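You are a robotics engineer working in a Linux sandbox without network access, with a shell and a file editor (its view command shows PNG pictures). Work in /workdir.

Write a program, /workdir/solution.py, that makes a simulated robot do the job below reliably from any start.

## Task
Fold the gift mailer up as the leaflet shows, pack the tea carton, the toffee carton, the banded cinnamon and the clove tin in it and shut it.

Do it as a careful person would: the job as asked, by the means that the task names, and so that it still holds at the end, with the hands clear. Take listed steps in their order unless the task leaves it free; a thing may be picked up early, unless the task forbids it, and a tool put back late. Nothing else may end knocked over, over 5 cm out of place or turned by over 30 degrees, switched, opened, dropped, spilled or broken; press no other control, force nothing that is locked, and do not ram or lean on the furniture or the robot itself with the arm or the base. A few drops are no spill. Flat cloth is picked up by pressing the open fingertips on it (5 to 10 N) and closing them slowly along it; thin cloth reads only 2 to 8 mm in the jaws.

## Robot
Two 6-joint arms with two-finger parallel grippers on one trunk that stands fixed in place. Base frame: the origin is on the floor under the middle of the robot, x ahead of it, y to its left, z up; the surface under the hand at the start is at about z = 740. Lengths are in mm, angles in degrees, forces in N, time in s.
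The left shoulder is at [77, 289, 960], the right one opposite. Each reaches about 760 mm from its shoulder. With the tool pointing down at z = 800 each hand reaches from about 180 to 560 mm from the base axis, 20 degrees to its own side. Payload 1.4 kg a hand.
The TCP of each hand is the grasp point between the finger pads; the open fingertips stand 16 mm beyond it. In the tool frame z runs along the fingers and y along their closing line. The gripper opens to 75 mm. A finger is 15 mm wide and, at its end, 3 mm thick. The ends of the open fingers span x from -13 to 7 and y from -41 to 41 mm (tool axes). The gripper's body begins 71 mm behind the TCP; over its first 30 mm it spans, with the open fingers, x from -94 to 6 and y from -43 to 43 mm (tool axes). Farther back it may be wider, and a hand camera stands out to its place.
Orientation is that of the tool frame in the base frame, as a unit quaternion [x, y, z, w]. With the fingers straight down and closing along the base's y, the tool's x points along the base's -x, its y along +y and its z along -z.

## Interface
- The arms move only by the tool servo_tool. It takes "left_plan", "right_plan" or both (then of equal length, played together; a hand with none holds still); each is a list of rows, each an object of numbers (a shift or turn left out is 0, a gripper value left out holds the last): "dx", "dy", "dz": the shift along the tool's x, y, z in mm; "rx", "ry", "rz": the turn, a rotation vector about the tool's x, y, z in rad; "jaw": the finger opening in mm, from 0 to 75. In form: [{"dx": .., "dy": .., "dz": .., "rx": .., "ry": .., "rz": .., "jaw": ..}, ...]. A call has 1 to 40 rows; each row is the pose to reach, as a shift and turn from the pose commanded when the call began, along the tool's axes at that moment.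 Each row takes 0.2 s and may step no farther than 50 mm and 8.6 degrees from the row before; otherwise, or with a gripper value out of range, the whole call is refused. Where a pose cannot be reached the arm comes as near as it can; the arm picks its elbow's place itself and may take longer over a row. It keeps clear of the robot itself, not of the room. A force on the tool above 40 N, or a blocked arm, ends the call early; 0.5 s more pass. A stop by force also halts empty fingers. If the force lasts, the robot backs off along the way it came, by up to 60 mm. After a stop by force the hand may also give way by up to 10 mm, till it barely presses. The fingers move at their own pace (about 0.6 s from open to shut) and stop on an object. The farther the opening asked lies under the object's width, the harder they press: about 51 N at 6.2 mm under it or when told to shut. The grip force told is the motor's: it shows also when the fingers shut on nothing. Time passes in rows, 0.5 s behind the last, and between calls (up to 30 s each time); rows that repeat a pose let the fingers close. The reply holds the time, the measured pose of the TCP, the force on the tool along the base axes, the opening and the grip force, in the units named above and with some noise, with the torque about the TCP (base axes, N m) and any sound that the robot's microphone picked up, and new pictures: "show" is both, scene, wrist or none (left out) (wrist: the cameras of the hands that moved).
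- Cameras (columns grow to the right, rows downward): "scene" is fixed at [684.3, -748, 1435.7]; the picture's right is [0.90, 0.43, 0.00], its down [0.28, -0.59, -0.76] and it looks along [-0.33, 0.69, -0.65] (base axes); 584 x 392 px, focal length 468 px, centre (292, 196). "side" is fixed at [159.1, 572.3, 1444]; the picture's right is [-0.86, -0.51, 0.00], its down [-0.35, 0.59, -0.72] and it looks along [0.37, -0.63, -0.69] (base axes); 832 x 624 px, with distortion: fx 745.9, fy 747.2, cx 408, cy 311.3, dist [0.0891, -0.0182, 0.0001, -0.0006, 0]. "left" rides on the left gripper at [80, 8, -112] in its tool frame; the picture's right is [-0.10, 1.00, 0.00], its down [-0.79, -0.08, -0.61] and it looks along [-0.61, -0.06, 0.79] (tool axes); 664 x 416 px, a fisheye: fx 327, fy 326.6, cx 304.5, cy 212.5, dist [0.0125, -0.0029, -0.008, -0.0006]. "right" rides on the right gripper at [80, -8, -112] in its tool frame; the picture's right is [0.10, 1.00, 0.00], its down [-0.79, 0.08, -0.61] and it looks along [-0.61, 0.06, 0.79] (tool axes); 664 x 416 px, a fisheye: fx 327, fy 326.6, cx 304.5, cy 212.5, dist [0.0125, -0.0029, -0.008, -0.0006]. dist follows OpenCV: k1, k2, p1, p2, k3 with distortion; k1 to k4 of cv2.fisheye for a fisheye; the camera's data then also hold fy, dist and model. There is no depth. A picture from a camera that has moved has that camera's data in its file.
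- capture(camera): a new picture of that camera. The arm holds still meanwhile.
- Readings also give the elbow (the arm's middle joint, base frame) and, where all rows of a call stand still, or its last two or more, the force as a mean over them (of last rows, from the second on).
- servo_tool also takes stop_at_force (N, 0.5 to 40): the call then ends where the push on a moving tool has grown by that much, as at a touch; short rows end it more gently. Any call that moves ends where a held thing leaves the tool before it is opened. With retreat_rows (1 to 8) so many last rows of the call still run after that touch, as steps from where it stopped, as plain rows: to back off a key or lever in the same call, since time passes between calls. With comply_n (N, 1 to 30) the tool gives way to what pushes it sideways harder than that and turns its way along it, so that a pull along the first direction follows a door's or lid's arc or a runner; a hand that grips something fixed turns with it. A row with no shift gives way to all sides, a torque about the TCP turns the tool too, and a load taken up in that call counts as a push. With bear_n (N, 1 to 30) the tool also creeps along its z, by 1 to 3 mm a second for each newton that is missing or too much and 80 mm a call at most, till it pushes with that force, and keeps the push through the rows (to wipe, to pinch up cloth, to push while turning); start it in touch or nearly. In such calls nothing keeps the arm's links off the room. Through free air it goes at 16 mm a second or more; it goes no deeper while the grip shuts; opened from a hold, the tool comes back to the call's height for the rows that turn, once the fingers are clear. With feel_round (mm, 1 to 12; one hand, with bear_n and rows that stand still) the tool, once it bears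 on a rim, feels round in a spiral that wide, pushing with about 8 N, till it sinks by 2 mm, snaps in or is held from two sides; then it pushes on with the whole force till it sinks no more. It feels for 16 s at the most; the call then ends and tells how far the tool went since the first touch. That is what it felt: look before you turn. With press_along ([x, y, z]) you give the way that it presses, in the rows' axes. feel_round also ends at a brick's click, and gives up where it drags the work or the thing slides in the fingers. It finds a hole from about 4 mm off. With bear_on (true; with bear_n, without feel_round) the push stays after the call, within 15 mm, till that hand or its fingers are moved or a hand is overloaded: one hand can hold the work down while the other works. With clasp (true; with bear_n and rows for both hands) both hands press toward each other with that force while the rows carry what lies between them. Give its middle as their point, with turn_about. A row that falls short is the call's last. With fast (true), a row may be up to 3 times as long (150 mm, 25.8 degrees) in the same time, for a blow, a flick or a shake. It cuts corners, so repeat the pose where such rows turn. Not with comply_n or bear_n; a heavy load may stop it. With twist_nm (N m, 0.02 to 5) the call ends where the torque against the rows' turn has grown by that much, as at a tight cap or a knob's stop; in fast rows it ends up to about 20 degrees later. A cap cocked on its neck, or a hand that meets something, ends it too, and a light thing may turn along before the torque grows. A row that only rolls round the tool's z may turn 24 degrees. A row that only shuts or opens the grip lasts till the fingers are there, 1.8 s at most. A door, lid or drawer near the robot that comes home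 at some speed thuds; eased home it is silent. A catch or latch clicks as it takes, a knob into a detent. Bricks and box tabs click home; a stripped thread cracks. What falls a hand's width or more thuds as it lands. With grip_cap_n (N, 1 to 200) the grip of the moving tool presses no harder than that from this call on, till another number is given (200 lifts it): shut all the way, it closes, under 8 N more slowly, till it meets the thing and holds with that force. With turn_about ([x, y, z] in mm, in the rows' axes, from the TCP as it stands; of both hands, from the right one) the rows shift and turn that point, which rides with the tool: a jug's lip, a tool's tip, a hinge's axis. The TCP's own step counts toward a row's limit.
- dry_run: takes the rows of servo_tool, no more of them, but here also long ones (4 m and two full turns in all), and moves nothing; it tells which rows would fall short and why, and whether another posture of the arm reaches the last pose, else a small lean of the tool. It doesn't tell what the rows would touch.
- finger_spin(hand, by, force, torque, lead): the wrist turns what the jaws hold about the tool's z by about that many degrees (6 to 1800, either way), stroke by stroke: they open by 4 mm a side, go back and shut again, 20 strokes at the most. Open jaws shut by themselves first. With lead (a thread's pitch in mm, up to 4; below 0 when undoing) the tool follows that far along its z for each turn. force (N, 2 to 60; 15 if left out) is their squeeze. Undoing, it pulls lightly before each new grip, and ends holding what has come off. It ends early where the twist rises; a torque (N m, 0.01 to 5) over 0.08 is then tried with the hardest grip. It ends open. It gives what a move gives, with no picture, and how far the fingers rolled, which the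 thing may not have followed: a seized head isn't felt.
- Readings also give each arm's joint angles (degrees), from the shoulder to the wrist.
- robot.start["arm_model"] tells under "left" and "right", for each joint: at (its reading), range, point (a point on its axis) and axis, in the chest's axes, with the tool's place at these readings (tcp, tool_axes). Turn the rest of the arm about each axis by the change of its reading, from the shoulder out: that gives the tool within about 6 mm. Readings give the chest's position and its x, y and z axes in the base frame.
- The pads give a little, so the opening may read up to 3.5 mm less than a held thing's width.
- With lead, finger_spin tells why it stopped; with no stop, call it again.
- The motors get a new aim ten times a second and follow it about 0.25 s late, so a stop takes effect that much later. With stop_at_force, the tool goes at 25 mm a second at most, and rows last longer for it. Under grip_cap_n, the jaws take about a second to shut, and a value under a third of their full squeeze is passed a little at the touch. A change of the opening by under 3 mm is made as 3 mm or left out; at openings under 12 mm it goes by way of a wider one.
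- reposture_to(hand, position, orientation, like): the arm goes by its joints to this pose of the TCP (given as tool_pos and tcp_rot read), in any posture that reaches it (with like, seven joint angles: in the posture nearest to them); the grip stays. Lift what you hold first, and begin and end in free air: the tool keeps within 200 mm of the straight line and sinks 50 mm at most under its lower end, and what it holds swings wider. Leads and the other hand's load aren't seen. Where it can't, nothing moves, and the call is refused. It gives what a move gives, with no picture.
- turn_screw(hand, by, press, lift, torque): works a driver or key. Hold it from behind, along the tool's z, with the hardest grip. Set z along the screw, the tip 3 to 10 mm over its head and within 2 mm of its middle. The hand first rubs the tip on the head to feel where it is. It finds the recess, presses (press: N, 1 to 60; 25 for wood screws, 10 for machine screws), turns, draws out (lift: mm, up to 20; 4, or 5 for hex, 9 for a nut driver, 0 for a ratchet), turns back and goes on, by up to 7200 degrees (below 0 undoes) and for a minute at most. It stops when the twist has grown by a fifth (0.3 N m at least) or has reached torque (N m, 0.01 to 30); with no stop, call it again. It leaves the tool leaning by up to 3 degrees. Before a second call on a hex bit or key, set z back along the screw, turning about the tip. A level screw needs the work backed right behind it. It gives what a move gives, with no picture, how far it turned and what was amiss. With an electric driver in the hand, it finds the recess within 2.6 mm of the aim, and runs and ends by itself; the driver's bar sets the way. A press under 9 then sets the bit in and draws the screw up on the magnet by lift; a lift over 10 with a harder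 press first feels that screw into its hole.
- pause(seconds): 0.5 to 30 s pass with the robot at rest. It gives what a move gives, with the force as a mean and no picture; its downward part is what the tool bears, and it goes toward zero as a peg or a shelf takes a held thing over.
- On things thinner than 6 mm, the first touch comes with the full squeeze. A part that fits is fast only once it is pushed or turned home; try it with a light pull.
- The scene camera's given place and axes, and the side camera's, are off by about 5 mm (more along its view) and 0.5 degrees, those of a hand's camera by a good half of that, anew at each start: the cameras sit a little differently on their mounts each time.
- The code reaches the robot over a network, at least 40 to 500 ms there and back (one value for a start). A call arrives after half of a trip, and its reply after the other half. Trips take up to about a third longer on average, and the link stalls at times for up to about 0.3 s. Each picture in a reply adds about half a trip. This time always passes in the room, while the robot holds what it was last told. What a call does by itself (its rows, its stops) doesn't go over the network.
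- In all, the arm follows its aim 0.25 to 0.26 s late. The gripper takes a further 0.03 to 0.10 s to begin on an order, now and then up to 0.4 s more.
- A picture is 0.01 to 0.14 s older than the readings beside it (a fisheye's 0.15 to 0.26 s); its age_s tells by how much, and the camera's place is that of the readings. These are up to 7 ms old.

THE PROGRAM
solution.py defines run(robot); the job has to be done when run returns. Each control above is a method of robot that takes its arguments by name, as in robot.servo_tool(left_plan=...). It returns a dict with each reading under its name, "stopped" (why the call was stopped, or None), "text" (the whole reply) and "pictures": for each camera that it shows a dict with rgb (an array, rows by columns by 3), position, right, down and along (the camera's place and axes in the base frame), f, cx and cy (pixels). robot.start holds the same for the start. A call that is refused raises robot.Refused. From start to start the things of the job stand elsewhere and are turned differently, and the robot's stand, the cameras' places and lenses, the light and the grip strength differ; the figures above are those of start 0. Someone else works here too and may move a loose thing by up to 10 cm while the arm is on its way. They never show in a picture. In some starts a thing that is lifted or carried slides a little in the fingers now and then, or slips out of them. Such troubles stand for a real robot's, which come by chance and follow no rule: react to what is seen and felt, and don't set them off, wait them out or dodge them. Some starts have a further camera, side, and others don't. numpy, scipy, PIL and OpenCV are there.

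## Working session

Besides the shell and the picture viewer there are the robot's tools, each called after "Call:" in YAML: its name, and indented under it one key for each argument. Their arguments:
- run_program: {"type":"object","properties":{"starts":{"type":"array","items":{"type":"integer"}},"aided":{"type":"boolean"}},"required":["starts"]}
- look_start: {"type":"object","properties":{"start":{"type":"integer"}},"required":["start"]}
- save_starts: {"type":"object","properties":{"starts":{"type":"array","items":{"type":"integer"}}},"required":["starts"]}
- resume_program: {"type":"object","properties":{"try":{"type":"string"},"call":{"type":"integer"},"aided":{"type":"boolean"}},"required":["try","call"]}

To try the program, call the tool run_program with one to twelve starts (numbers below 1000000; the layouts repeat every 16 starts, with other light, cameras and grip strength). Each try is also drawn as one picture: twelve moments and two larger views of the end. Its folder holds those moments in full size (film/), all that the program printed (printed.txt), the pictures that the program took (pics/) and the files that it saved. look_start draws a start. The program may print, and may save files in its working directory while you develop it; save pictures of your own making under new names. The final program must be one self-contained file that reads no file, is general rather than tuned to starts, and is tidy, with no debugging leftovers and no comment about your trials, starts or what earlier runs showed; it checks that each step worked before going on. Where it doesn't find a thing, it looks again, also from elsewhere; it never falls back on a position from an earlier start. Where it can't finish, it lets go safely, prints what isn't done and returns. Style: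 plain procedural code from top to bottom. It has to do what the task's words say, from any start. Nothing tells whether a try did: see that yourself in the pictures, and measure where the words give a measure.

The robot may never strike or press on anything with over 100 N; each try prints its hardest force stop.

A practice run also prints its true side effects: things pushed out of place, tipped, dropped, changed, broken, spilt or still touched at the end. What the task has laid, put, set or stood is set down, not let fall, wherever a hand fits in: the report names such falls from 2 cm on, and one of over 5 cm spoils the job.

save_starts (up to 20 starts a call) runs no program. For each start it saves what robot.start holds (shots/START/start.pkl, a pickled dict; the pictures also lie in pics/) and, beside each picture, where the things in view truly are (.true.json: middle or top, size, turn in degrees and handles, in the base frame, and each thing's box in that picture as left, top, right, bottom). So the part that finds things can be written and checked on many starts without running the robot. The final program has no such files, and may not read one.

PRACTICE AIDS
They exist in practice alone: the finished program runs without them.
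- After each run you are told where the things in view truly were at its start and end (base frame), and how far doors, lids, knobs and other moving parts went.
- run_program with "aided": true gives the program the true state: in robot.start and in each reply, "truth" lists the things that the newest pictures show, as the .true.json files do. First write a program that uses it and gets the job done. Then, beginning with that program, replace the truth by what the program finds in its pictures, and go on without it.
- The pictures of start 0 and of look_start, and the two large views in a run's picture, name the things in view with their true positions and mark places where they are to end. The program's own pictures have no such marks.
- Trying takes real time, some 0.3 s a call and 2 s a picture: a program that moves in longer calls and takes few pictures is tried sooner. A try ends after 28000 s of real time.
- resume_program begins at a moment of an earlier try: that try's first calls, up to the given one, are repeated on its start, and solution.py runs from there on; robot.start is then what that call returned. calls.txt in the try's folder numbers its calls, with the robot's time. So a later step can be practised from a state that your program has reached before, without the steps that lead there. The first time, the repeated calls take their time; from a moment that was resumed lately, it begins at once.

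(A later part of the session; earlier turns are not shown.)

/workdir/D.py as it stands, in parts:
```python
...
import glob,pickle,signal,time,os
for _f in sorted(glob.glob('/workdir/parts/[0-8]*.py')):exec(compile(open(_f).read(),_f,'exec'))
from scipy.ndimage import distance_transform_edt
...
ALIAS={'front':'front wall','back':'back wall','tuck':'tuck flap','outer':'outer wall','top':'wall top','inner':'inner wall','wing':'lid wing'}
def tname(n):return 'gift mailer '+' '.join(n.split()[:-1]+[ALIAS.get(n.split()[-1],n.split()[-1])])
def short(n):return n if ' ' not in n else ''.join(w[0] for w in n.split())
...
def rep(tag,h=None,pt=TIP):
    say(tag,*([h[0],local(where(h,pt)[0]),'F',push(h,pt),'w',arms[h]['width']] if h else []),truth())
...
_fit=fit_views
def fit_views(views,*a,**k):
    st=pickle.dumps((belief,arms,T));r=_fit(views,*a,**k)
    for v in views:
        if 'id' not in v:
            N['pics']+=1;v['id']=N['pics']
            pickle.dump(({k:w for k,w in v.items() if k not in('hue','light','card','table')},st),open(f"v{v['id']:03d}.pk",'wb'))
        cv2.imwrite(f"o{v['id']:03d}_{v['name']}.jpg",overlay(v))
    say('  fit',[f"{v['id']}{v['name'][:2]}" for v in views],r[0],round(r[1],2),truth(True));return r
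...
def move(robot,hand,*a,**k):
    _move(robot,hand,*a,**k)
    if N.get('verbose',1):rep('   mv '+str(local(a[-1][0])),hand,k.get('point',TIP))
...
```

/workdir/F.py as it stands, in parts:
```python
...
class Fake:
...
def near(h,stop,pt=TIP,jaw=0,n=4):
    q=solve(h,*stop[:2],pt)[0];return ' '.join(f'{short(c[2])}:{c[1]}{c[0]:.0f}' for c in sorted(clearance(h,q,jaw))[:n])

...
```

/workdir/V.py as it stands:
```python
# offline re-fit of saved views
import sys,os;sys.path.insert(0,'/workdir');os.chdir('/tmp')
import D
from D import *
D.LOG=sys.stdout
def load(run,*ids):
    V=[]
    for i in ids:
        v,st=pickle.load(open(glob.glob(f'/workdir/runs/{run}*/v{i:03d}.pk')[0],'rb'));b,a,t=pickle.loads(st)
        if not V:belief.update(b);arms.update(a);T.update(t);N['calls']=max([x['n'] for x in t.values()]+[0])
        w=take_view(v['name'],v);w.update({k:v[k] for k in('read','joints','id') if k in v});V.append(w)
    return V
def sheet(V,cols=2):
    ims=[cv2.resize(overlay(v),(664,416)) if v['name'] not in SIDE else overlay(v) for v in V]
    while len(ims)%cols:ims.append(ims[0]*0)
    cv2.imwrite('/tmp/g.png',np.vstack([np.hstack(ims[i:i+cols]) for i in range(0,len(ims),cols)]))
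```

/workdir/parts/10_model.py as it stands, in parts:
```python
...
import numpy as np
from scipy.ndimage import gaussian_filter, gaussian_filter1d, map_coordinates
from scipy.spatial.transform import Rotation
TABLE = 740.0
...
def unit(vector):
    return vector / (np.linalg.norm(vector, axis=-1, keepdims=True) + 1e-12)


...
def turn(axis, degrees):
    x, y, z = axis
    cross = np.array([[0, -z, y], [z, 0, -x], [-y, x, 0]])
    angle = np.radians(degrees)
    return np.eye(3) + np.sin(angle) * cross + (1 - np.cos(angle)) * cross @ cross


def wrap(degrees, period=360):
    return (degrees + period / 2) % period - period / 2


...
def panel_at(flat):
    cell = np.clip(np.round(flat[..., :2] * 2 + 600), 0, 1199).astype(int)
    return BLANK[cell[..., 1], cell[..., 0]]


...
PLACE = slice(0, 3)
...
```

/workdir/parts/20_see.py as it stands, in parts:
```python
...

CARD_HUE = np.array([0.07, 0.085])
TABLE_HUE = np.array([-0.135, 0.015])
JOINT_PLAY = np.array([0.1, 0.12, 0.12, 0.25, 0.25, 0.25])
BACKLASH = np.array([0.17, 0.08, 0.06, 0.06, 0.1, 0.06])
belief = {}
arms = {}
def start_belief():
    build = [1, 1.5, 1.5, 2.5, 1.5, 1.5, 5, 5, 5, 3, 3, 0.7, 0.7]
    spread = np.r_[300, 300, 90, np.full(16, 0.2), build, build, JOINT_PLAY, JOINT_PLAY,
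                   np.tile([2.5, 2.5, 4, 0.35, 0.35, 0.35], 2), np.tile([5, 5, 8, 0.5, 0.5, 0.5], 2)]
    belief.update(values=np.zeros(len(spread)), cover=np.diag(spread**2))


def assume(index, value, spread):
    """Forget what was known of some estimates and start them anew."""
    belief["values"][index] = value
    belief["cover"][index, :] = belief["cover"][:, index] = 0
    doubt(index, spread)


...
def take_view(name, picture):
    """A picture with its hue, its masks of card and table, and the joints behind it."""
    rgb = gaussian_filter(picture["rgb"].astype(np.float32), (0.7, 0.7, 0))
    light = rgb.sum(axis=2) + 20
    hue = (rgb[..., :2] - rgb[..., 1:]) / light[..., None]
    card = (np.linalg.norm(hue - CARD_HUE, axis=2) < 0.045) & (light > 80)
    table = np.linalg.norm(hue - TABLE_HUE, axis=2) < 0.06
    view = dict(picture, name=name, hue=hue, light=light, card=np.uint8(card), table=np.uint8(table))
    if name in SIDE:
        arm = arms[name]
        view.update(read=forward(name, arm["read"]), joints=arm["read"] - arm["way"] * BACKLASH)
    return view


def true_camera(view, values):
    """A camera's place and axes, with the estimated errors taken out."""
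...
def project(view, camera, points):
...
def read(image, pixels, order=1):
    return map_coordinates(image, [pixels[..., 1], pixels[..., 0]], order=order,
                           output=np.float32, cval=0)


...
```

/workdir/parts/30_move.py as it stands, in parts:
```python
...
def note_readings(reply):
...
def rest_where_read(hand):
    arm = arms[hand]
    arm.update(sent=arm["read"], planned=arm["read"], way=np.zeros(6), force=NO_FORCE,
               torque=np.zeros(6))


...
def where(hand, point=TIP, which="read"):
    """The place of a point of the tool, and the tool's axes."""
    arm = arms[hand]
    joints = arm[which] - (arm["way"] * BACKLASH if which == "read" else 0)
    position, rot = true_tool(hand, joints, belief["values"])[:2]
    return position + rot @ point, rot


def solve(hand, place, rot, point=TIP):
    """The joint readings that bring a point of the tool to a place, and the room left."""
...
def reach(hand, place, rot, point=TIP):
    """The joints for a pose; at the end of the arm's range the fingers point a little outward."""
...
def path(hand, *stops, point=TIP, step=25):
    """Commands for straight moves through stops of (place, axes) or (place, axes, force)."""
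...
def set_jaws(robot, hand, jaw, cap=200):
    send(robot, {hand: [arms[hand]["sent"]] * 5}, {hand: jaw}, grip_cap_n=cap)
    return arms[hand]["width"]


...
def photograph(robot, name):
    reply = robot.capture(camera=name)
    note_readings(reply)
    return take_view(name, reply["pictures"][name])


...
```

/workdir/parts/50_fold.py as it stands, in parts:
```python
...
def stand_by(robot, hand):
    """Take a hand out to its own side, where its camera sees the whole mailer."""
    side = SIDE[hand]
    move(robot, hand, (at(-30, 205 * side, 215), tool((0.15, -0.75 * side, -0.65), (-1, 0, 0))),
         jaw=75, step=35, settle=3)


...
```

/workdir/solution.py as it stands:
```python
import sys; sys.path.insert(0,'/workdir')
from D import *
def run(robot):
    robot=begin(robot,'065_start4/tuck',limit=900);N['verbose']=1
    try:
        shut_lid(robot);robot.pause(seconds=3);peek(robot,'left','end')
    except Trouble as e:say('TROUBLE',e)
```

View /tmp/g.png

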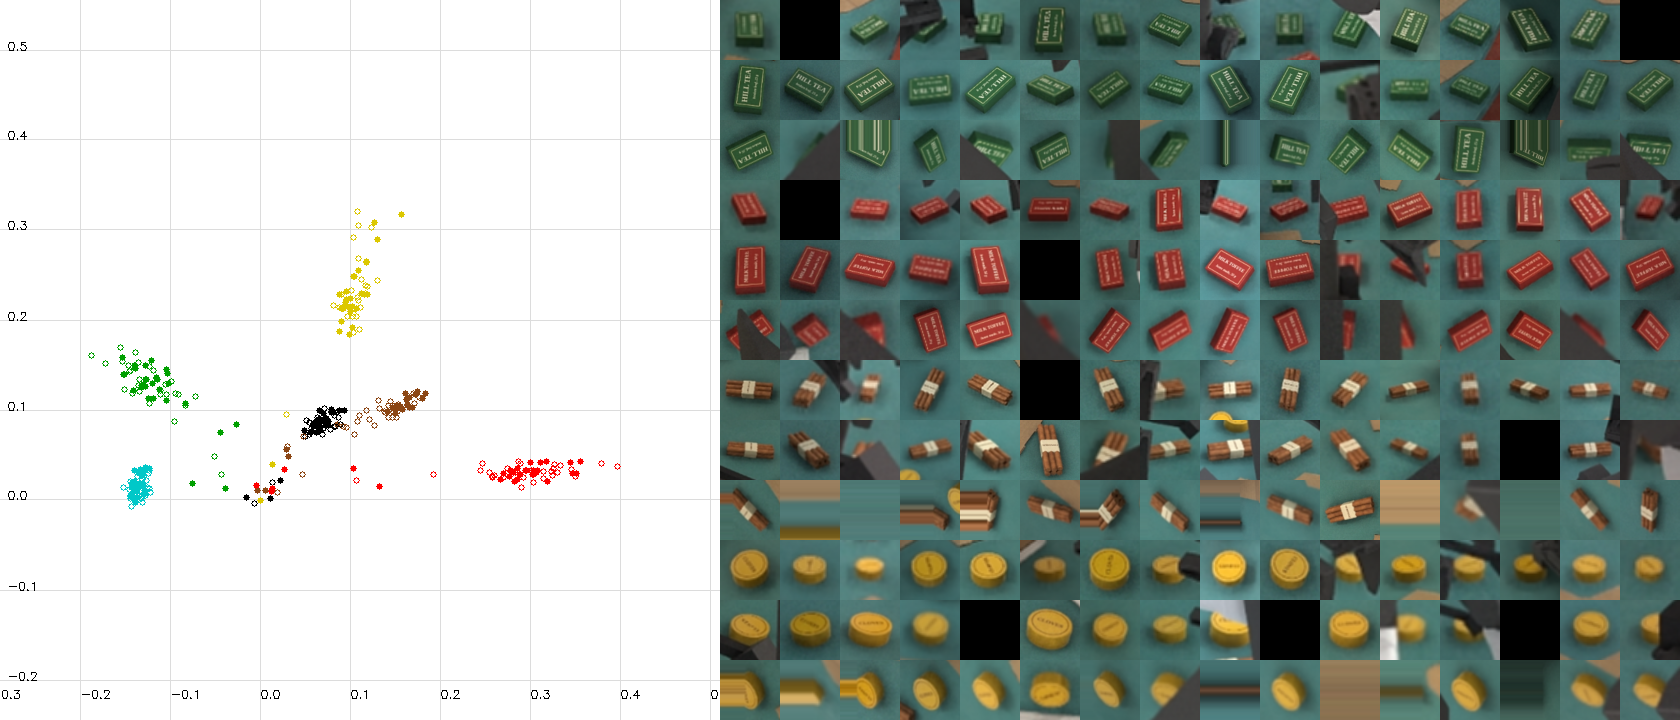

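```bash
cd /workdir
python - <<'E'
import re
p='/workdir/parts/20_see.py';s=open(p).read()
s=s.replace('''CARD_HUE = np.array([0.07, 0.085])
TABLE_HUE = np.array([-0.135, 0.015])
''','''HUES = {"table": (-0.135, 0.015), "card": (0.07, 0.085), "grey": (0, 0.015),
        "tea carton": (-0.135, 0.14), "toffee carton": (0.28, 0.03),
        "banded cinnamon": (0.17, 0.11), "clove tin": (0.11, 0.24)}
KIND = {name: number for number, name in enumerate(HUES)}
''')
s=s.replace('''    """A picture with its hue, its masks of card and table, and the joints behind it."""''','''    """A picture with its hue, what each pixel shows, and the joints behind it."""''')
s=s.replace('''    card = (np.linalg.norm(hue - CARD_HUE, axis=2) < 0.045) & (light > 80)
    table = np.linalg.norm(hue - TABLE_HUE, axis=2) < 0.06
    view = dict(picture, name=name, hue=hue, light=light, card=np.uint8(card), table=np.uint8(table))
''','''    off = np.array([np.hypot(hue[..., 0] - a, hue[..., 1] - b) for a, b in HUES.values()])
    view = dict(picture, name=name, hue=hue, light=light, kind=np.uint8(off.argmin(axis=0)),
                card=np.uint8((off[KIND["card"]] < 0.045) & (light > 80)),
                table=np.uint8(off[KIND["table"]] < 0.06))
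''')
open(p,'w').write(s)
p='/workdir/D.py';s=open(p).read()
s=s.replace("not in('hue','light','card','table')","not in('hue','light','card','table','kind')")
open(p,'w').write(s)
E
cat > parts/25_find.py <<'E'


# ----------------------------------------------------------------- finding
# A good's pose is the middle of its foot and the turn of its length: x, y, z, degrees.

GOODS = {"tea carton": (75, 45, 20), "toffee carton": (70, 42, 18),
         "banded cinnamon": (90, 28, 19), "clove tin": (48, 48, 19)}
CELL = 4
GRID = np.stack(np.meshgrid(np.arange(0, 1000, CELL), np.arange(-800, 800, CELL), [0],
                            indexing="ij"), axis=-1)[:, :, 0].astype(float)
room = {}


def from_above(view, height):
    """What a view shows at each cell of a level plane; grey where it shows nothing."""
    camera = true_camera(view, belief["values"])
    points = GRID + (TABLE + height) * Z
    kinds = read(view["kind"] + 1, project(view, camera, points), 0) - 1
    ahead = unit(points - camera[0]) @ camera[1][:, 2] > (0.3 if view["name"] in SIDE else 0.65)
    return np.where(ahead & (kinds >= 0), kinds, KIND["grey"])


def around(chart, near, far):
    """The mean of a chart over a ring round each cell."""
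    cells = np.arange(-(far // CELL), far // CELL + 1) * CELL
    radius = np.hypot(*np.meshgrid(cells, cells))
    ring = np.float32((radius >= near) & (radius <= far))
    return cv2.filter2D(np.float32(chart), -1, ring / ring.sum(), borderType=cv2.BORDER_CONSTANT)


def corners(name, pose):
    length, width, height = GOODS[name]
    angles = np.radians(np.arange(45, 405, 22.5 if length == width else 90))
    ring = np.c_[np.cos(angles), np.sin(angles), 0 * angles]
    foot = ring / ring.max() * (length / 2, width / 2, 0) @ turn(Z, pose[3]).T + pose[:3]
    return np.r_[foot, foot + height * Z]


def fit_good(view, name, pose):
    """The pose near a guess where a good's outline best covers its colour, and how well."""
    camera = true_camera(view, belief["values"])
    own = np.uint8(view["kind"] == KIND[name])
    ground = np.uint8(view["kind"] <= KIND["card"])

    def shares(pose):
        hull = cv2.convexHull(np.int32(project(view, camera, corners(name, pose)) * 16))
        mask = cv2.fillConvexPoly(np.zeros_like(own), hull, 1, shift=4)
        return np.array([cv2.countNonZero(mask & own), cv2.countNonZero(mask & ground),
                         cv2.contourArea(hull) / 256 + 1])

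    for size in (8, 8, 4, 2, 1, 1):
        for way in np.array([(0, 0, 0, 3), (1, 0, 0, 0), (0, 1, 0, 0)]):
            trials = pose + np.outer((0, 1, -1, 2, -2, 3, -3, 4, -4), way * size / 2 * (1, 1, 1, 1.8))
            pose = max(trials, key=lambda trial: shares(trial) @ (1, -1, 0))
    own, ground, area = shares(pose)
    return pose, (own - ground / 2) / area


def find_good(views, name, floor=0, near=None, within=140):
    """Search views for a good that lies on the table or on card; None if it isn't seen."""
    scores = []
    for view in views:
        kinds = from_above(view, floor + 15)
        own = kinds == KIND[name]
        score = around(own, 0, 36) * (around(kinds <= KIND["card"], 56, 76) - 2 * around(own, 56, 76))
        if near is not None:
            score *= np.linalg.norm((GRID - near)[..., :2], axis=2) < within
        scores.append(score)
    total = np.sum(scores, axis=0)
    cell = np.unravel_index(total.argmax(), total.shape)
    guess = np.r_[GRID[cell][:2], TABLE + floor, 0]
    pose, quality = max((fit_good(view, name, guess) for view, score in zip(views, scores)
                         if score[cell] > 0.02), key=lambda fit: fit[1], default=(None, 0))
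    return pose if quality > 0.3 else None


def find_blank(views):
    """Search views for the flat blank, at all turns; its place and how well it fits."""
    kinds = np.array([from_above(view, CARD) for view in views])
    card, table = (kinds == KIND["card"]).sum(axis=0), (kinds == KIND["table"]).sum(axis=0)
    chart = np.float32((card - table) / np.maximum(card + table, 1))
    cells = np.arange(-80, 81) * CELL
    spots = np.stack(np.meshgrid(cells, cells, [0], indexing="ij"), axis=-1)[:, :, 0]
    fits = []
    for yaw in range(-180, 180, 4):
        inside = np.float32(panel_at(spots @ turn(Z, yaw)) >= 0)
        shape = 2 * inside - cv2.dilate(inside, np.ones((15, 15)))
        score = cv2.filter2D(chart, -1, shape / np.abs(shape).sum(), borderType=cv2.BORDER_CONSTANT)
        fits.append((score.max(), *GRID.reshape(-1, 3)[score.argmax(), :2], yaw))
    return max(fits)[1:], max(fits)[0]
E
cat > /tmp/f1.py <<'E'
import sys;sys.path.insert(0,'/workdir')
from V import *
import json
D.overlay=lambda v:np.zeros((4,4,3),np.uint8)
def loadstart(s):
    st=pickle.load(open(f'/workdir/shots/{s}/start.pkl','rb'));start_belief()
    for h in SIDE:arms[h]=dict(jaw=75.)
    note_readings(st)
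    for h in SIDE:rest_where_read(h)
    TT={}
    for cam in st['pictures']:
        for t in json.load(open(f'/workdir/shots/{s}/pics/000_{cam}.true.json'))['things']:TT[t['name']]=t
    return {cam:take_view(cam,p) for cam,p in st['pictures'].items()},TT
if __name__=='__main__':
  for s in range(16):
    V,TT=loadstart(s);t0=time.time()
    m=TT['gift mailer'];tr=np.array([*m['centre'][:2],wrap(m['yaw']+90)])
    p,q=find_blank([V['scene']]);o=f'{s} blank {wrap(p-tr)} {q:.2f}'
    p,q=find_blank(list(V.values()));o+=f' all {wrap(p-tr)} {q:.2f} t{time.time()-t0:.1f}'
    assume(PLACE,p,np.array([15,15,4.]));r=D._fit([V['scene'],V['side']]);r=D._fit([V['left'],V['right']],(40,30,20,12,6,4,3,3));o+=f" fit {wrap(belief['values'][:3]-tr)} {r[0]} {r[1]:.2f} |"
    for n in GOODS:
        p=find_good([V[c] for c in('scene','left','right')],n)
        o+=' '+n[:3]+(' none' if p is None else str(np.round(np.r_[p[:2]-TT[n]['centre'][:2],wrap(p[3]-TT[n]['yaw'],180)*(n!='clove tin')]).astype(int).tolist()).replace(' ',''))
    print(o,f't{time.time()-t0:.1f}')
E
python /tmp/f1.py
```

```text
0 blank [-3. -5.  0.] 0.96 all [ 1. -1.  0.] 0.93 t1.1 fit [-0.1 -1.7 -0.3] 1035 0.24 | tea[0,-1,-1] tof[0,-2,-2] ban[2,0,1] clo[2,0,0] t2.2
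1 blank [5. 9. 2.] 0.92 all [1. 9. 2.] 0.84 t1.1 fit [3.5 1.3 0.4] 794 0.21 | tea[2,4,4] tof[0,0,0] ban[-186,-248,70] clo[3,1,0] t2.2
2 blank [16. 10.  0.] 0.84 all [0. 6. 0.] 0.82 t1.1 fit [6.6 2.2 0. ] 858 0.23 | tea[8,3,2] tof[4,-1,8] ban[9,2,4] clo[10,2,0] t2.3
3 blank [16. 23.  2.] 0.87 all [ 0. 19.  2.] 0.83 t1.1 fit [2.2 0.2 0.3] 857 0.23 | tea[0,0,4] tof[3,0,-3] ban[6,4,0] clo[6,1,0] t2.3
4 blank [0. 3. 2.] 0.87 all [-8.  3.  2.] 0.83 t1.2 fit [ 2.1 -0.1  0.5] 869 0.23 | tea[1,-3,2] tof[0,0,1] ban[2,0,-2] clo[4,1,0] t2.4
5 blank [ 0. -6.  1.] 0.82 all [ 0. -6.  1.] 0.81 t1.1 fit [ 2.9 -2.5 -0.2] 896 0.24 | tea[2,-2,-6] tof[4,-1,4] ban[3,1,0] clo[5,0,0] t2.3
6 blank [15. -3.  0.] 0.92 all [ 11. -11.   0.] 0.85 t1.1 fit [ 3.6 -4.4 -0.6] 766 0.17 | tea[2,-4,-7] tof[5,-5,0] ban[4,-11,-7] clo[3,-3,0] t2.2
7 blank [5. 3. 1.] 0.86 all [ 5. -1.  1.] 0.84 t1.2 fit [ 1.7 -1.5 -0.2] 934 0.24 | tea[1,-1,1] tof[1,-1,3] ban[-1,0,1] clo[0,-6,0] t2.4
8 blank [12.  3.  0.] 0.94 all [4. 3. 0.] 0.86 t1.2 fit [2.6 0.9 0.2] 929 0.29 | tea[3,2,-6] tof[0,2,2] ban[4,2,-1] clo[4,2,0] t2.3
9 blank [5. 2. 0.] 0.83 all [ 5. -6.  0.] 0.79 t1.0 fit [-0.5 -1.3 -0.4] 786 0.27 | tea[0,1,0] tof[0,-1,2] ban[2,2,-5] clo[-2,0,0] t2.2
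10 blank [-12.  12.  -1.] 0.78 all [-4.  8. -1.] 0.83 t1.1 fit [-3.1  1.  -0.3] 727 0.24 | tea[-4,0,-2] tof[-4,5,-3] ban[-5,3,0] clo[-2,1,0] t2.2
11 blank [ 2. -1. -1.] 0.92 all [ 2.  7. -1.] 0.81 t1.1 fit [0.4 0.9 0.1] 809 0.20 | tea[0,0,0] tof[-1,1,-1] ban[2,2,-1] clo[5,4,0] t2.3
12 blank [-21.  46.  -2.] 0.84 all [-5. -2.  2.] 0.75 t1.2 fit [-0.2  4.   0.2] 806 0.19 | tea[0,4,1] tof[0,3,4] ban none clo[2,5,0] t2.4
13 blank [ -7. -15.   2.] 0.88 all [ -3. -15.   2.] 0.83 t1.2 fit [-4.6  1.8  0.4] 918 0.25 | tea[-3,2,2] tof[-4,0,-2] ban[-6,0,-1] clo[-5,4,0] t2.4
14 blank [-1. -1.  0.] 0.83 all [-1. -5.  0.] 0.80 t1.1 fit [4.  0.8 0. ] 931 0.21 | tea[6,2,-2] tof[5,2,-4] ban[4,2,-1] clo[5,-2,0] t2.3
15 blank [-11.  16.  -1.] 0.87 all [-3.  0. -1.] 0.86 t1.3 fit [-4.2 -0.2 -0. ] 905 0.18 | tea[-5,-2,-4] tof[-6,0,2] ban[-3,-1,2] clo[0,3,0] t2.5
```

```bash
cd /workdir && cat > parts/60_pack.py <<'E'


# ----------------------------------------------------------------- packing
# Three goods lie side by side on the mailer's floor, and the tin on the tea carton.

PACKING = {"banded cinnamon": (2, -57, CARD), "toffee carton": (8, 50, CARD),
           "tea carton": (8, -7, CARD), "clove tin": (16, -7, CARD + 20)}
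GRIP = np.array([-4, 0, 8])
PITCH = 29


def grip_at(pose, hold, lift=0):
    """The stop for a grip on a good; hold is the tool's axes in the good's."""
    return pose[:3] + (13 + lift) * Z, turn(Z, pose[3]) @ hold


def holding(pitch, spin=0, roll=0):
    return turn(Z, spin) @ turn(X, roll) @ turn(Y, -pitch) @ TOOL_DOWN


def choose_hold(hand, name, pose, pitches, rolls=(0,)):
    """A good's pose, turned as its symmetry allows, and a hold that the hand can reach."""
    spins = range(0, 360, 15 if name == "clove tin" else 180)
    for roll in rolls:
        for pitch in pitches:
            hold, poses = holding(pitch, roll=roll), [pose + (0, 0, 0, spin) for spin in spins]
            rooms = [min(solve(hand, *grip_at(turned, hold, lift), GRIP)[1] for lift in (0, 80))
                     for turned in poses]
            if max(rooms) > 6:
                return poses[np.argmax(rooms)], hold
    return None


def pick(robot, hand, name, pose, hold):
    width = GOODS[name][1]
    move(robot, hand, grip_at(pose, hold, 30), point=GRIP, jaw=min(width + 28, 75))
    move(robot, hand, grip_at(pose, hold), point=GRIP, step=8, settle=2)
    held = set_jaws(robot, hand, 0, cap=10)
    rep(('held',held),hand,GRIP)
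    return abs(held - width) < 6


def put(robot, hand, name, pose, hold):
    move(robot, hand, grip_at(pose, hold, 20), point=GRIP, step=12, settle=2)
    move(robot, hand, grip_at(pose, hold, -1), point=GRIP, step=6, settle=2)
    set_jaws(robot, hand, GOODS[name][1] + 8)
    move(robot, hand, grip_at(pose, hold, 25), point=GRIP, step=10, settle=0)
E
cat > /tmp/t8.py <<'E'
import sys;sys.path.insert(0,'/workdir')
from F import *
box=dict(front=90,back=89,lfe=90,rfe=90,lbe=90,rbe=90,li=90,lt=90,lo=90,ri=90,rt=90,ro=90)
for x,yaw in ((350,0),(390,0),(410,6)):
  r=Fake(x,0,yaw,**box);stand_by(r,'left');stand_by(r,'right')
  for n,h in zip(PACKING,('right','left','left','right')):
    for pitch in (20,29,36):
      p=np.r_[at(*PACKING[n]),yaw];hold=holding(pitch)
      print(x,n[:6],pitch,*[f"| {l} r{solve(h,*grip_at(p,hold,l),GRIP)[1]:.0f} "+near(h,grip_at(p,hold,l),GRIP,GOODS[n][1]+(8 if l==0 else 0),3) for l in (0,40,75)])
E
python /tmp/t8.py
```

```text
350 banded 20 | 0 r60 tuck:motor-5 lid:finger-1 rw:finger-1 | 40 r62 lid:finger-1 rw:finger-1 tuck:motor2 | 75 r56 tuck:body-1 lid:finger2 rw:finger7
350 banded 29 | 0 r52 ri:finger-0 rt:finger-0 rfe:finger4 | 40 r54 lid:finger13 rw:finger13 tuck:body17 | 75 r57 tuck:finger14 lid:finger18 rw:finger21
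350 banded 36 | 0 r46 ri:finger-1 rt:finger-0 rfe:finger2 | 40 r48 ri:finger17 rt:finger18 rfe:finger23 | 75 r51 tuck:finger26 lid:finger30 rw:finger32
350 toffee 20 | 0 r62 tuck:motor-4 lid:finger-0 lw:finger-0 | 40 r62 lid:finger1 tuck:motor1 lw:finger1 | 75 r55 lid:finger1 lw:finger2 tuck:finger2
350 toffee 29 | 0 r54 li:finger-0 lt:finger-0 lfe:finger4 | 40 r56 lw:finger7 lid:finger7 tuck:body12 | 75 r59 tuck:finger8 lid:finger13 lw:finger15
350 toffee 36 | 0 r49 li:finger-1 lt:finger-0 lfe:finger2 | 40 r50 li:finger17 lt:finger18 lw:finger19 | 75 r53 tuck:finger20 lid:finger24 lw:finger26
350 tea ca 20 | 0 r63 tuck:motor-6 lid:finger-0 back:finger20 | 40 r56 tuck:motor-1 lid:finger1 back:finger34 | 75 r49 lid:finger1 tuck:finger2 rw:finger40
350 tea ca 29 | 0 r66 lid:finger7 base:finger20 front:finger22 | 40 r66 lid:finger7 tuck:body12 back:finger38 | 75 r59 tuck:finger8 lid:finger13 rw:finger44
350 tea ca 36 | 0 r60 front:body13 base:finger18 lid:finger19 | 40 r60 lid:finger19 tuck:finger24 front:finger36 | 75 r60 tuck:finger20 lid:finger24 rw:finger49
350 clove  20 | 0 r61 tuck:motor-2 lid:finger1 back:finger20 | 40 r53 tuck:body1 lid:finger1 rw:finger38 | 75 r46 tuck:body0 lid:finger9 rw:finger44
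350 clove  29 | 0 r66 lid:finger-1 tuck:body16 back:finger26 | 40 r64 lid:finger-0 tuck:finger1 rw:finger38 | 75 r57 tuck:finger0 lid:finger20 rw:finger48
350 clove  36 | 0 r60 lid:finger11 tuck:body27 back:finger30 | 40 r61 lid:finger12 tuck:finger12 rw:finger40 | 75 r61 tuck:finger12 lid:finger28 rw:finger53
390 banded 20 | 0 r68 tuck:motor-6 lid:finger-1 rw:finger-1 | 40 r61 lid:finger-1 rw:finger-1 tuck:motor2 | 75 r54 tuck:body-1 lid:finger2 rw:finger7
390 banded 29 | 0 r60 ri:finger-0 rt:finger-0 rfe:finger4 | 40 r61 lid:finger13 rw:finger13 tuck:body17 | 75 r64 tuck:finger14 lid:finger18 rw:finger21
390 banded 36 | 0 r53 ri:finger-1 rt:finger-0 rfe:finger2 | 40 r55 ri:finger17 rt:finger18 rfe:finger23 | 75 r57 tuck:finger26 lid:finger30 rw:finger32
390 toffee 20 | 0 r67 tuck:motor-2 lw:finger-0 lid:finger-0 | 40 r60 tuck:motor-1 lid:finger1 lw:finger1 | 75 r53 lid:finger1 lw:finger2 tuck:finger2
390 toffee 29 | 0 r62 li:finger-0 lt:finger-0 lfe:finger4 | 40 r64 lw:finger7 lid:finger7 tuck:body12 | 75 r65 tuck:finger8 lid:finger13 lw:finger15
390 toffee 36 | 0 r56 li:finger-1 lt:finger-0 lfe:finger2 | 40 r57 li:finger17 lt:finger18 lw:finger19 | 75 r60 tuck:finger20 lid:finger24 lw:finger26
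390 tea ca 20 | 0 r60 tuck:motor-5 lid:finger-0 back:finger20 | 40 r53 tuck:motor-0 lid:finger1 back:finger34 | 75 r46 lid:finger1 tuck:finger2 rw:finger40
390 tea ca 29 | 0 r67 lid:finger7 base:finger20 front:finger22 | 40 r64 lid:finger7 tuck:body12 back:finger38 | 75 r58 tuck:finger8 lid:finger13 rw:finger44
390 tea ca 36 | 0 r62 front:body13 base:finger18 lid:finger19 | 40 r62 lid:finger19 tuck:finger24 front:finger36 | 75 r62 tuck:finger20 lid:finger24 rw:finger49
390 clove  20 | 0 r57 tuck:motor-6 lid:finger1 back:finger20 | 40 r50 tuck:body1 lid:finger1 rw:finger38 | 75 r44 tuck:body0 lid:finger9 rw:finger44
390 clove  29 | 0 r68 lid:finger-1 tuck:motor13 back:finger26 | 40 r62 lid:finger-0 tuck:finger1 rw:finger38 | 75 r55 tuck:finger0 lid:finger20 rw:finger48
390 clove  36 | 0 r63 lid:finger11 tuck:body27 back:finger30 | 40 r63 lid:finger12 tuck:finger12 rw:finger40 | 75 r63 tuck:finger12 lid:finger28 rw:finger53
410 banded 20 | 0 r67 tuck:motor-4 lid:finger-1 rw:finger-1 | 40 r60 tuck:motor-2 lid:finger-1 rw:finger-1 | 75 r54 tuck:body-1 lid:finger2 rw:finger7
410 banded 29 | 0 r64 ri:finger-0 rt:finger-0 rfe:finger4 | 40 r66 lid:finger13 rw:finger13 tuck:body17 | 75 r67 tuck:finger14 lid:finger18 rw:finger21
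410 banded 36 | 0 r56 ri:finger-1 rt:finger-0 rfe:finger2 | 40 r58 ri:finger17 rt:finger18 rfe:finger23 | 75 r60 tuck:finger26 lid:finger30 rw:finger32
410 toffee 20 | 0 r64 tuck:motor-4 lid:finger-0 lw:finger-0 | 40 r57 tuck:motor-0 lid:finger1 lw:finger1 | 75 r50 lid:finger1 lw:finger2 tuck:finger2
410 toffee 29 | 0 r67 li:finger-0 lt:finger-0 lfe:finger4 | 40 r68 lid:finger7 lw:finger7 tuck:body12 | 75 r61 tuck:finger8 lid:finger13 lw:finger15
410 toffee 36 | 0 r61 li:finger-1 lt:finger-0 lfe:finger2 | 40 r62 li:finger17 lt:finger18 lid:finger19 | 75 r62 tuck:finger20 lid:finger24 lw:finger26
410 tea ca 20 | 0 r55 tuck:motor-6 lid:finger-0 back:finger20 | 40 r49 tuck:motor-1 lid:finger1 back:finger34 | 75 r42 lid:finger1 tuck:finger2 rw:finger40
410 tea ca 29 | 0 r66 lid:finger7 base:finger20 front:finger22 | 40 r60 lid:finger7 tuck:body12 back:finger38 | 75 r53 tuck:finger8 lid:finger13 rw:finger44
410 tea ca 36 | 0 r60 front:body13 base:finger18 lid:finger19 | 40 r60 lid:finger19 tuck:finger24 front:finger36 | 75 r60 tuck:finger20 lid:finger24 rw:finger49
410 clove  20 | 0 r57 tuck:motor-6 lid:finger1 back:finger20 | 40 r50 tuck:body1 lid:finger1 rw:finger38 | 75 r43 tuck:body0 lid:finger9 rw:finger44
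410 clove  29 | 0 r71 lid:finger-1 tuck:motor8 back:finger26 | 40 r64 lid:finger-0 tuck:finger1 rw:finger38 | 75 r57 tuck:finger0 lid:finger20 rw:finger48
410 clove  36 | 0 r67 lid:finger11 tuck:body27 back:finger30 | 40 r67 lid:finger12 tuck:finger12 rw:finger40 | 75 r67 tuck:finger12 lid:finger28 rw:finger53
```

```bash
cd /workdir && ls runs | head -24 | tr '\n' ' '; grep -l "turn(Z\|rotz\|Rz(" runs/0[012]*/solution.py; for d in runs/018* runs/019* runs/020*; do echo == $d; sed -n 3,40p $d/solution.py | cut -c1-220 | tail -16; grep -v "fit\|mv" $d/log.txt | tail -12 | cut -c1-200; done
```

```text
002_start0 003_start0 004_start0 005_start0 006_start0 007_start0 008_start0 009_start0 010_start0 011_start0 012_start0 013_start0 014_start0 015_start0 016_start20 016_start4 016_start8 017_start20 017_start4 018_start4 019_start4 020_start4 021_start4 022_start4 runs/018_start4/solution.py
runs/019_start4/solution.py
runs/020_start4/solution.py
== runs/018_start4
    fit_views(vs,reaches);return vs
def run(robot):
    robot=begin(robot,limit=400);from_truth()
    Rh={h:aim(toward(.35,-.25*s,-1),toward(-1,.5*s,0)) for h,s in SIDE.items()}
    for k,(u,v,z) in enumerate([(-20,140,130),(0,140,40)]):
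        send(robot,{h:path(h,(at(u,v*s,z),Rh[h]),step=40) for h,s in SIDE.items()},dict(left=0,right=0))
        look(robot,'left','right',reaches=(40,30,20,12,6,4,3,3))
    save('a')
    P={h:at(0,140*s,3) for h,s in SIDE.items()}
    F=8
    send(robot,{h:path(h,(P[h],Rh[h]),(P[h],Rh[h],-F*Z),step=10) for h in SIDE});rep('dn','left');rep('dn','right')
    for d in(10,20,30,40,60,80):
        send(robot,{h:path(h,(P[h]-d*X,Rh[h],-F*Z),step=8) for h in SIDE});rep(d,'left');rep(d,'right')
    P={h:P[h]-80*X for h in SIDE};c=(P['left']+P['right'])/2
    for a in(5,10,15,20,25,0,-10,0):
        send(robot,{h:path(h,(c+turn(Z,a)@(P[h]-c),Rh[h],-F*Z),step=8) for h in SIDE});rep(a,'left');rep(a,'right')
15 l [-106.   143.4    2.2] F [-2.9 -0.  -2.3] w 0.0 [395 -4 7]
15 r [ -56.5 -137.1    8. ] F [  3.1   1.8 -15.5] w 0.0 [395 -4 7]
20 l [-117.5  140.9    2.4] F [-2.9 -0.6 -3. ] w 0.0 [393 -4 8]
20 r [ -55.4 -136.4    7.6] F [  4.2   2.2 -17.5] w 0.0 [393 -4 8]
25 l [-127.6  138.2    2.3] F [-2.9 -0.9 -3.4] w 0.0 [392 -3 9]
25 r [ -54.  -135.4    7.6] F [  5.2   2.7 -19.4] w 0.0 [392 -3 9]
0 l [-124.3  139.1    1.1] F [  5.3   1.1 -14.7] w 0.0 [391 -4 8]
0 r [ -59.3 -136.     8.9] F [-2.3  0.  -6.4] w 0.0 [391 -4 8]
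-10 l [-120.   138.7    0.6] F [  7.    1.1 -17.5] w 0.0 [385 -8 4]
-10 r [ -82.3 -137.7    8.8] F [-2.9  0.8 -5.8] w 0.0 [385 -8 4]
0 l [-120.5  140.1    0.9] F [  5.2   1.2 -14.3] w 0.0 [385 -8 4]
0 r [ -81.1 -138.6    8.1] F [  2.    1.5 -14.5] w 0.0 [385 -8 4]
== runs/019_start4
    for k,(u,v,z) in enumerate([(-20,140,130),(0,140,40)]):
        send(robot,{h:path(h,(at(u,v*s,z),Rh[h]),step=40) for h,s in SIDE.items()})
        look(robot,'left','right',reaches=(40,30,20,12,6,4,3,3));say([(arms[h].get('calibrated'),belief['values'][MOUNT[h]]) for h in SIDE])
    P={h:at(0,140*s,3) for h,s in SIDE.items()}
    F=14;mu=.3
    send(robot,{h:path(h,(P[h]+10*Z,Rh[h]),step=20) for h in SIDE},dict(left=0,right=0))
    send(robot,{h:path(h,(P[h],Rh[h]),(P[h],Rh[h],-F*Z),step=10) for h in SIDE});rep('dn','left');rep('dn','right')
    c=(P['left']+P['right'])/2;last=P
    for d,a in((20,0),(40,0),(60,0),(60,5),(60,10),(60,20),(60,30),(60,15),(60,0),(60,-2)):
        Q={h:c-d*X+turn(Z,a)@(P[h]-c) for h in SIDE}
        send(robot,{h:path(h,(last[h],Rh[h],F*(mu*unit(Q[h]-last[h])-Z)),(Q[h],Rh[h],F*(mu*unit(Q[h]-last[h])-Z)),step=8) for h in SIDE});rep((d,a),'left');rep((d,a),'right');last=Q
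    send(robot,{h:path(h,(Q[h],Rh[h]),(Q[h]+30*Z,Rh[h]),(Q[h]+130*Z,Rh[h])) for h in SIDE},dict(left=75,right=75))
    from_truth();look(robot,'left','right');save('a')
    move(robot,'left',(at(0,200,130),Rh['left']))
    w=peel(robot,'right','front',(-119.2,-45,0),tool((0,.45,-1),(0,-1,0)),44);rep(('peeled',w),'right')
    assume(CREASE['front'],19,6);look(robot,'right');save('b')
(20, 0) r [ -11.3 -140.3    5.7] F [ -4.9   0.2 -13.4] w 0.0 [454 -7 3]
(40, 0) l [-29.9 142.9   4.3] F [ -5.9   0.2 -11.2] w 0.0 [437 -7 3]
(40, 0) r [ -28.3 -139.9    6.1] F [ -5.2   0.2 -13.1] w 0.0 [437 -7 3]
(60, 0) l [-49.1 144.5   3.8] F [ -6.2   0.4 -10.3] w 0.0 [419 -8 3]
(60, 0) r [ -48.3 -140.2    5.6] F [ -5.5   0.4 -12.5] w 0.0 [419 -8 3]
(60, 5) l [-59.5 144.4   3.7] F [ -6.3  -0.2 -10.4] w 0.0 [415 -7 4]
(60, 5) r [ -40.4 -140.4    8.2] F [  4.6   1.2 -16.9] w 0.0 [415 -7 4]
(60, 10) l [-71.  144.5   3.7] F [ -6.4  -0.8 -10.3] w 0.0 [411 -6 7]
(60, 10) r [ -38.7 -139.     7.6] F [  5.8   1.8 -18.9] w 0.0 [411 -6 7]
(60, 20) l [-94.3 141.7   4. ] F [ -6.8  -2.1 -10. ] w 0.0 [403 -5 11]
(60, 20) r [ -34. -137.    7.] F [  7.4   2.8 -21.8] w 0.0 [403 -5 11]
!! servo_tool None clock: 20.1 left_tool_pos: [344.0, 135.4, 753.1] left_tcp_rot: [0.189, 0.963, -0.033, 0.189] left_force: [8.8, 3.6, 9.7] left_moment: [-0.01, -0.21, -0.03] left_grip_width: 0.0 left
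== runs/020_start4
    for k,(u,v,z) in enumerate([(-20,140,130),(0,140,40)]):
        send(robot,{h:path(h,(at(u,v*s,z),Rh[h]),step=40) for h,s in SIDE.items()})
        look(robot,'left','right',reaches=(40,30,20,12,6,4,3,3));say([(arms[h].get('calibrated'),belief['values'][MOUNT[h]]) for h in SIDE])
    P={h:at(0,140*s,3) for h,s in SIDE.items()}
    F=12;mu=.45
    send(robot,{h:path(h,(P[h]+10*Z,Rh[h]),step=20) for h in SIDE},dict(left=0,right=0))
    send(robot,{h:path(h,(P[h],Rh[h]),(P[h],Rh[h],-F*Z),step=10) for h in SIDE});rep('dn','left');rep('dn','right')
    c=(P['left']+P['right'])/2;last=P
    for d,a in((90,0),):
        Q={h:c-d*X+turn(Z,a)@(P[h]-c) for h in SIDE}
        send(robot,{h:path(h,(last[h],Rh[h],F*(mu*unit(Q[h]-last[h])-Z)),(Q[h],Rh[h],F*(mu*unit(Q[h]-last[h])-Z)),step=8) for h in SIDE});rep((d,a),'left');rep((d,a),'right');last=Q
    send(robot,{h:path(h,(Q[h],Rh[h]),(Q[h]+30*Z,Rh[h]),(Q[h]+130*Z,Rh[h])) for h in SIDE},dict(left=75,right=75))
    from_truth();look(robot,'left','right');save('a')
    move(robot,'left',(at(0,200,130),Rh['left']))
    w=peel(robot,'right','front',(-119.2,-45,0),tool((0,.45,-1),(0,-1,0)),44);rep(('peeled',w),'right')
    assume(CREASE['front'],19,6);look(robot,'right');save('b')
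[(True, array([ 0.6, -1.5,  5. , -0.1,  0. , -0.2])), (True, array([ -4.5,   6.8, -11. ,  -0.3,  -0.2,  -0.7]))]
[(True, array([ 0.7, -1.6,  5. , -0.1,  0. , -0.2])), (True, array([ -4.6,   6.8, -11. ,  -0.3,  -0.2,  -0.7]))]
dn l [ -2.6 141.6   6.7] F [  1.   -0.7 -15.1] w 0.0 [456 -7 2]
dn r [  -6.4 -142.3   -3.2] F [ -0.5  -0.1 -10. ] w 0.0 [456 -7 2]
(90, 0) l [-87.6 144.9   3.9] F [ -6.1   0.1 -10.5] w 0.0 [377 -11 0]
(90, 0) r [-105.3 -143.6   -3.7] F [ -4.9   0.5 -10. ] w 0.0 [377 -11 0]
SAVED a call 12 t 15.1 [379 -9 1][381.1  -9.7   0.5]
('peeled', 61.2) r [-101.4  -54.3   64.7] F [ 0.2 -0.2 -0.2] w 74.6 [372 -12 0] front=20
SAVED b call 23 t 43.8 [372 -12 0][381.8  -9.6   0.3] front=20/19
```

```bash
cd /workdir && python - <<'E'
p='/workdir/parts/20_see.py';s=open(p).read()
s=s.replace('import re\n','import re\n');open(p,'w').write(s)
p='/workdir/parts/10_model.py';s=open(p).read()
s=s.replace('from scipy.ndimage import gaussian_filter, gaussian_filter1d, map_coordinates','from scipy.ndimage import (binary_fill_holes, binary_opening, distance_transform_edt,\n                           gaussian_filter, gaussian_filter1d, label, map_coordinates)');open(p,'w').write(s)
E
cat >> parts/25_find.py <<'E'


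def footprint(place):
    """The cells that the flat blank covers at a place."""
    return panel_at((GRID - (*place[:2], 0)) @ turn(Z, place[2])) >= 0


def map_table(views):
    """The cells of the table top on which nothing stands but the mailer and the goods."""
    bare = np.any([from_above(view, 0) == KIND["table"] for view in views], axis=0)
    pieces = label(binary_opening(bare | footprint(belief["values"][PLACE]), iterations=2))[0]
    top = pieces == np.bincount(pieces[pieces > 0]).argmax()
    for name in set(GOODS) & set(room):
        top |= np.linalg.norm((GRID - room[name][:3])[..., :2], axis=2) < GOODS[name][0] / 2
    return binary_fill_holes(cv2.morphologyEx(np.uint8(top), cv2.MORPH_CLOSE, np.ones((7, 7))))
E
cat > /tmp/f2.py <<'E'
import sys;sys.path.insert(0,'/tmp')
from f1 import *
ims=[]
for s in range(16):
    V,TT=loadstart(s);room.clear()
    p,q=find_blank(list(V.values()));assume(PLACE,p,np.array([15,15,4.]));r=D._fit([V['scene'],V['side']]);r=D._fit([V['left'],V['right']],(40,30,20,12,6,4,3,3))
    for n in GOODS:
        room[n]=np.r_[TT[n]['centre'],TT[n]['yaw']]
    W=[V[c] for c in('scene','left','right','side')]
    top=map_table(W)
    im=np.zeros(GRID.shape,np.float32);c=0
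    for v in W[:1]+W[3:]:
        cam=true_camera(v,belief['values']);px=project(v,cam,GRID+TABLE*Z);rgb=np.stack([read(v['rgb'][...,k],px) for k in(2,1,0)],-1);im=np.where(im.sum(-1,keepdims=True)<130,rgb,im)
    im=im.astype(np.uint8).copy();cs=cv2.findContours(np.uint8(top),cv2.RETR_LIST,cv2.CHAIN_APPROX_NONE)[0];cv2.drawContours(im,cs,-1,(0,255,255),1)
    clear=distance_transform_edt(top|(GRID[...,0]<450))*CELL
    xs=GRID[:,200,0];lim=xs[(clear[:,200]>=272)].max()-45;edge=[xs[top[:,j].argmax()] for j in(200-11,200-60,200+60)]
    im=np.ascontiguousarray(im[::-1,::-1]);cv2.putText(im,f'{s} edge {edge} max {lim:.0f}'.replace('np.float64','').replace('.0',''),(3,12),0,.4,(255,255,255));ims.append(im);print(s,np.array(edge),lim)
cv2.imwrite('/tmp/g.png',np.vstack([np.hstack(ims[i:i+4]) for i in range(0,16,4)]))
E
python /tmp/f2.py
```

```text
0 [228. 228. 228.] 447.0
1 [268. 268. 276.] 427.0
2 [236. 240. 232.] 451.0
3 [180. 180. 200.] 371.0
4 [232. 228. 232.] 427.0
5 [228. 228. 228.] 411.0
6 [232. 228. 228.] 391.0
7 [224. 228. 228.] 427.0
8 [148. 148. 164.] 335.0
9 [132. 160. 156.] 291.0
10 [204. 260. 272.] 431.0
11 [184. 184. 176.] 607.0
12 [268. 272. 268.] 483.0
13 [168. 192. 128.] 327.0
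14 [276. 276. 276.] 443.0
15 [224. 224. 220.] 411.0
```

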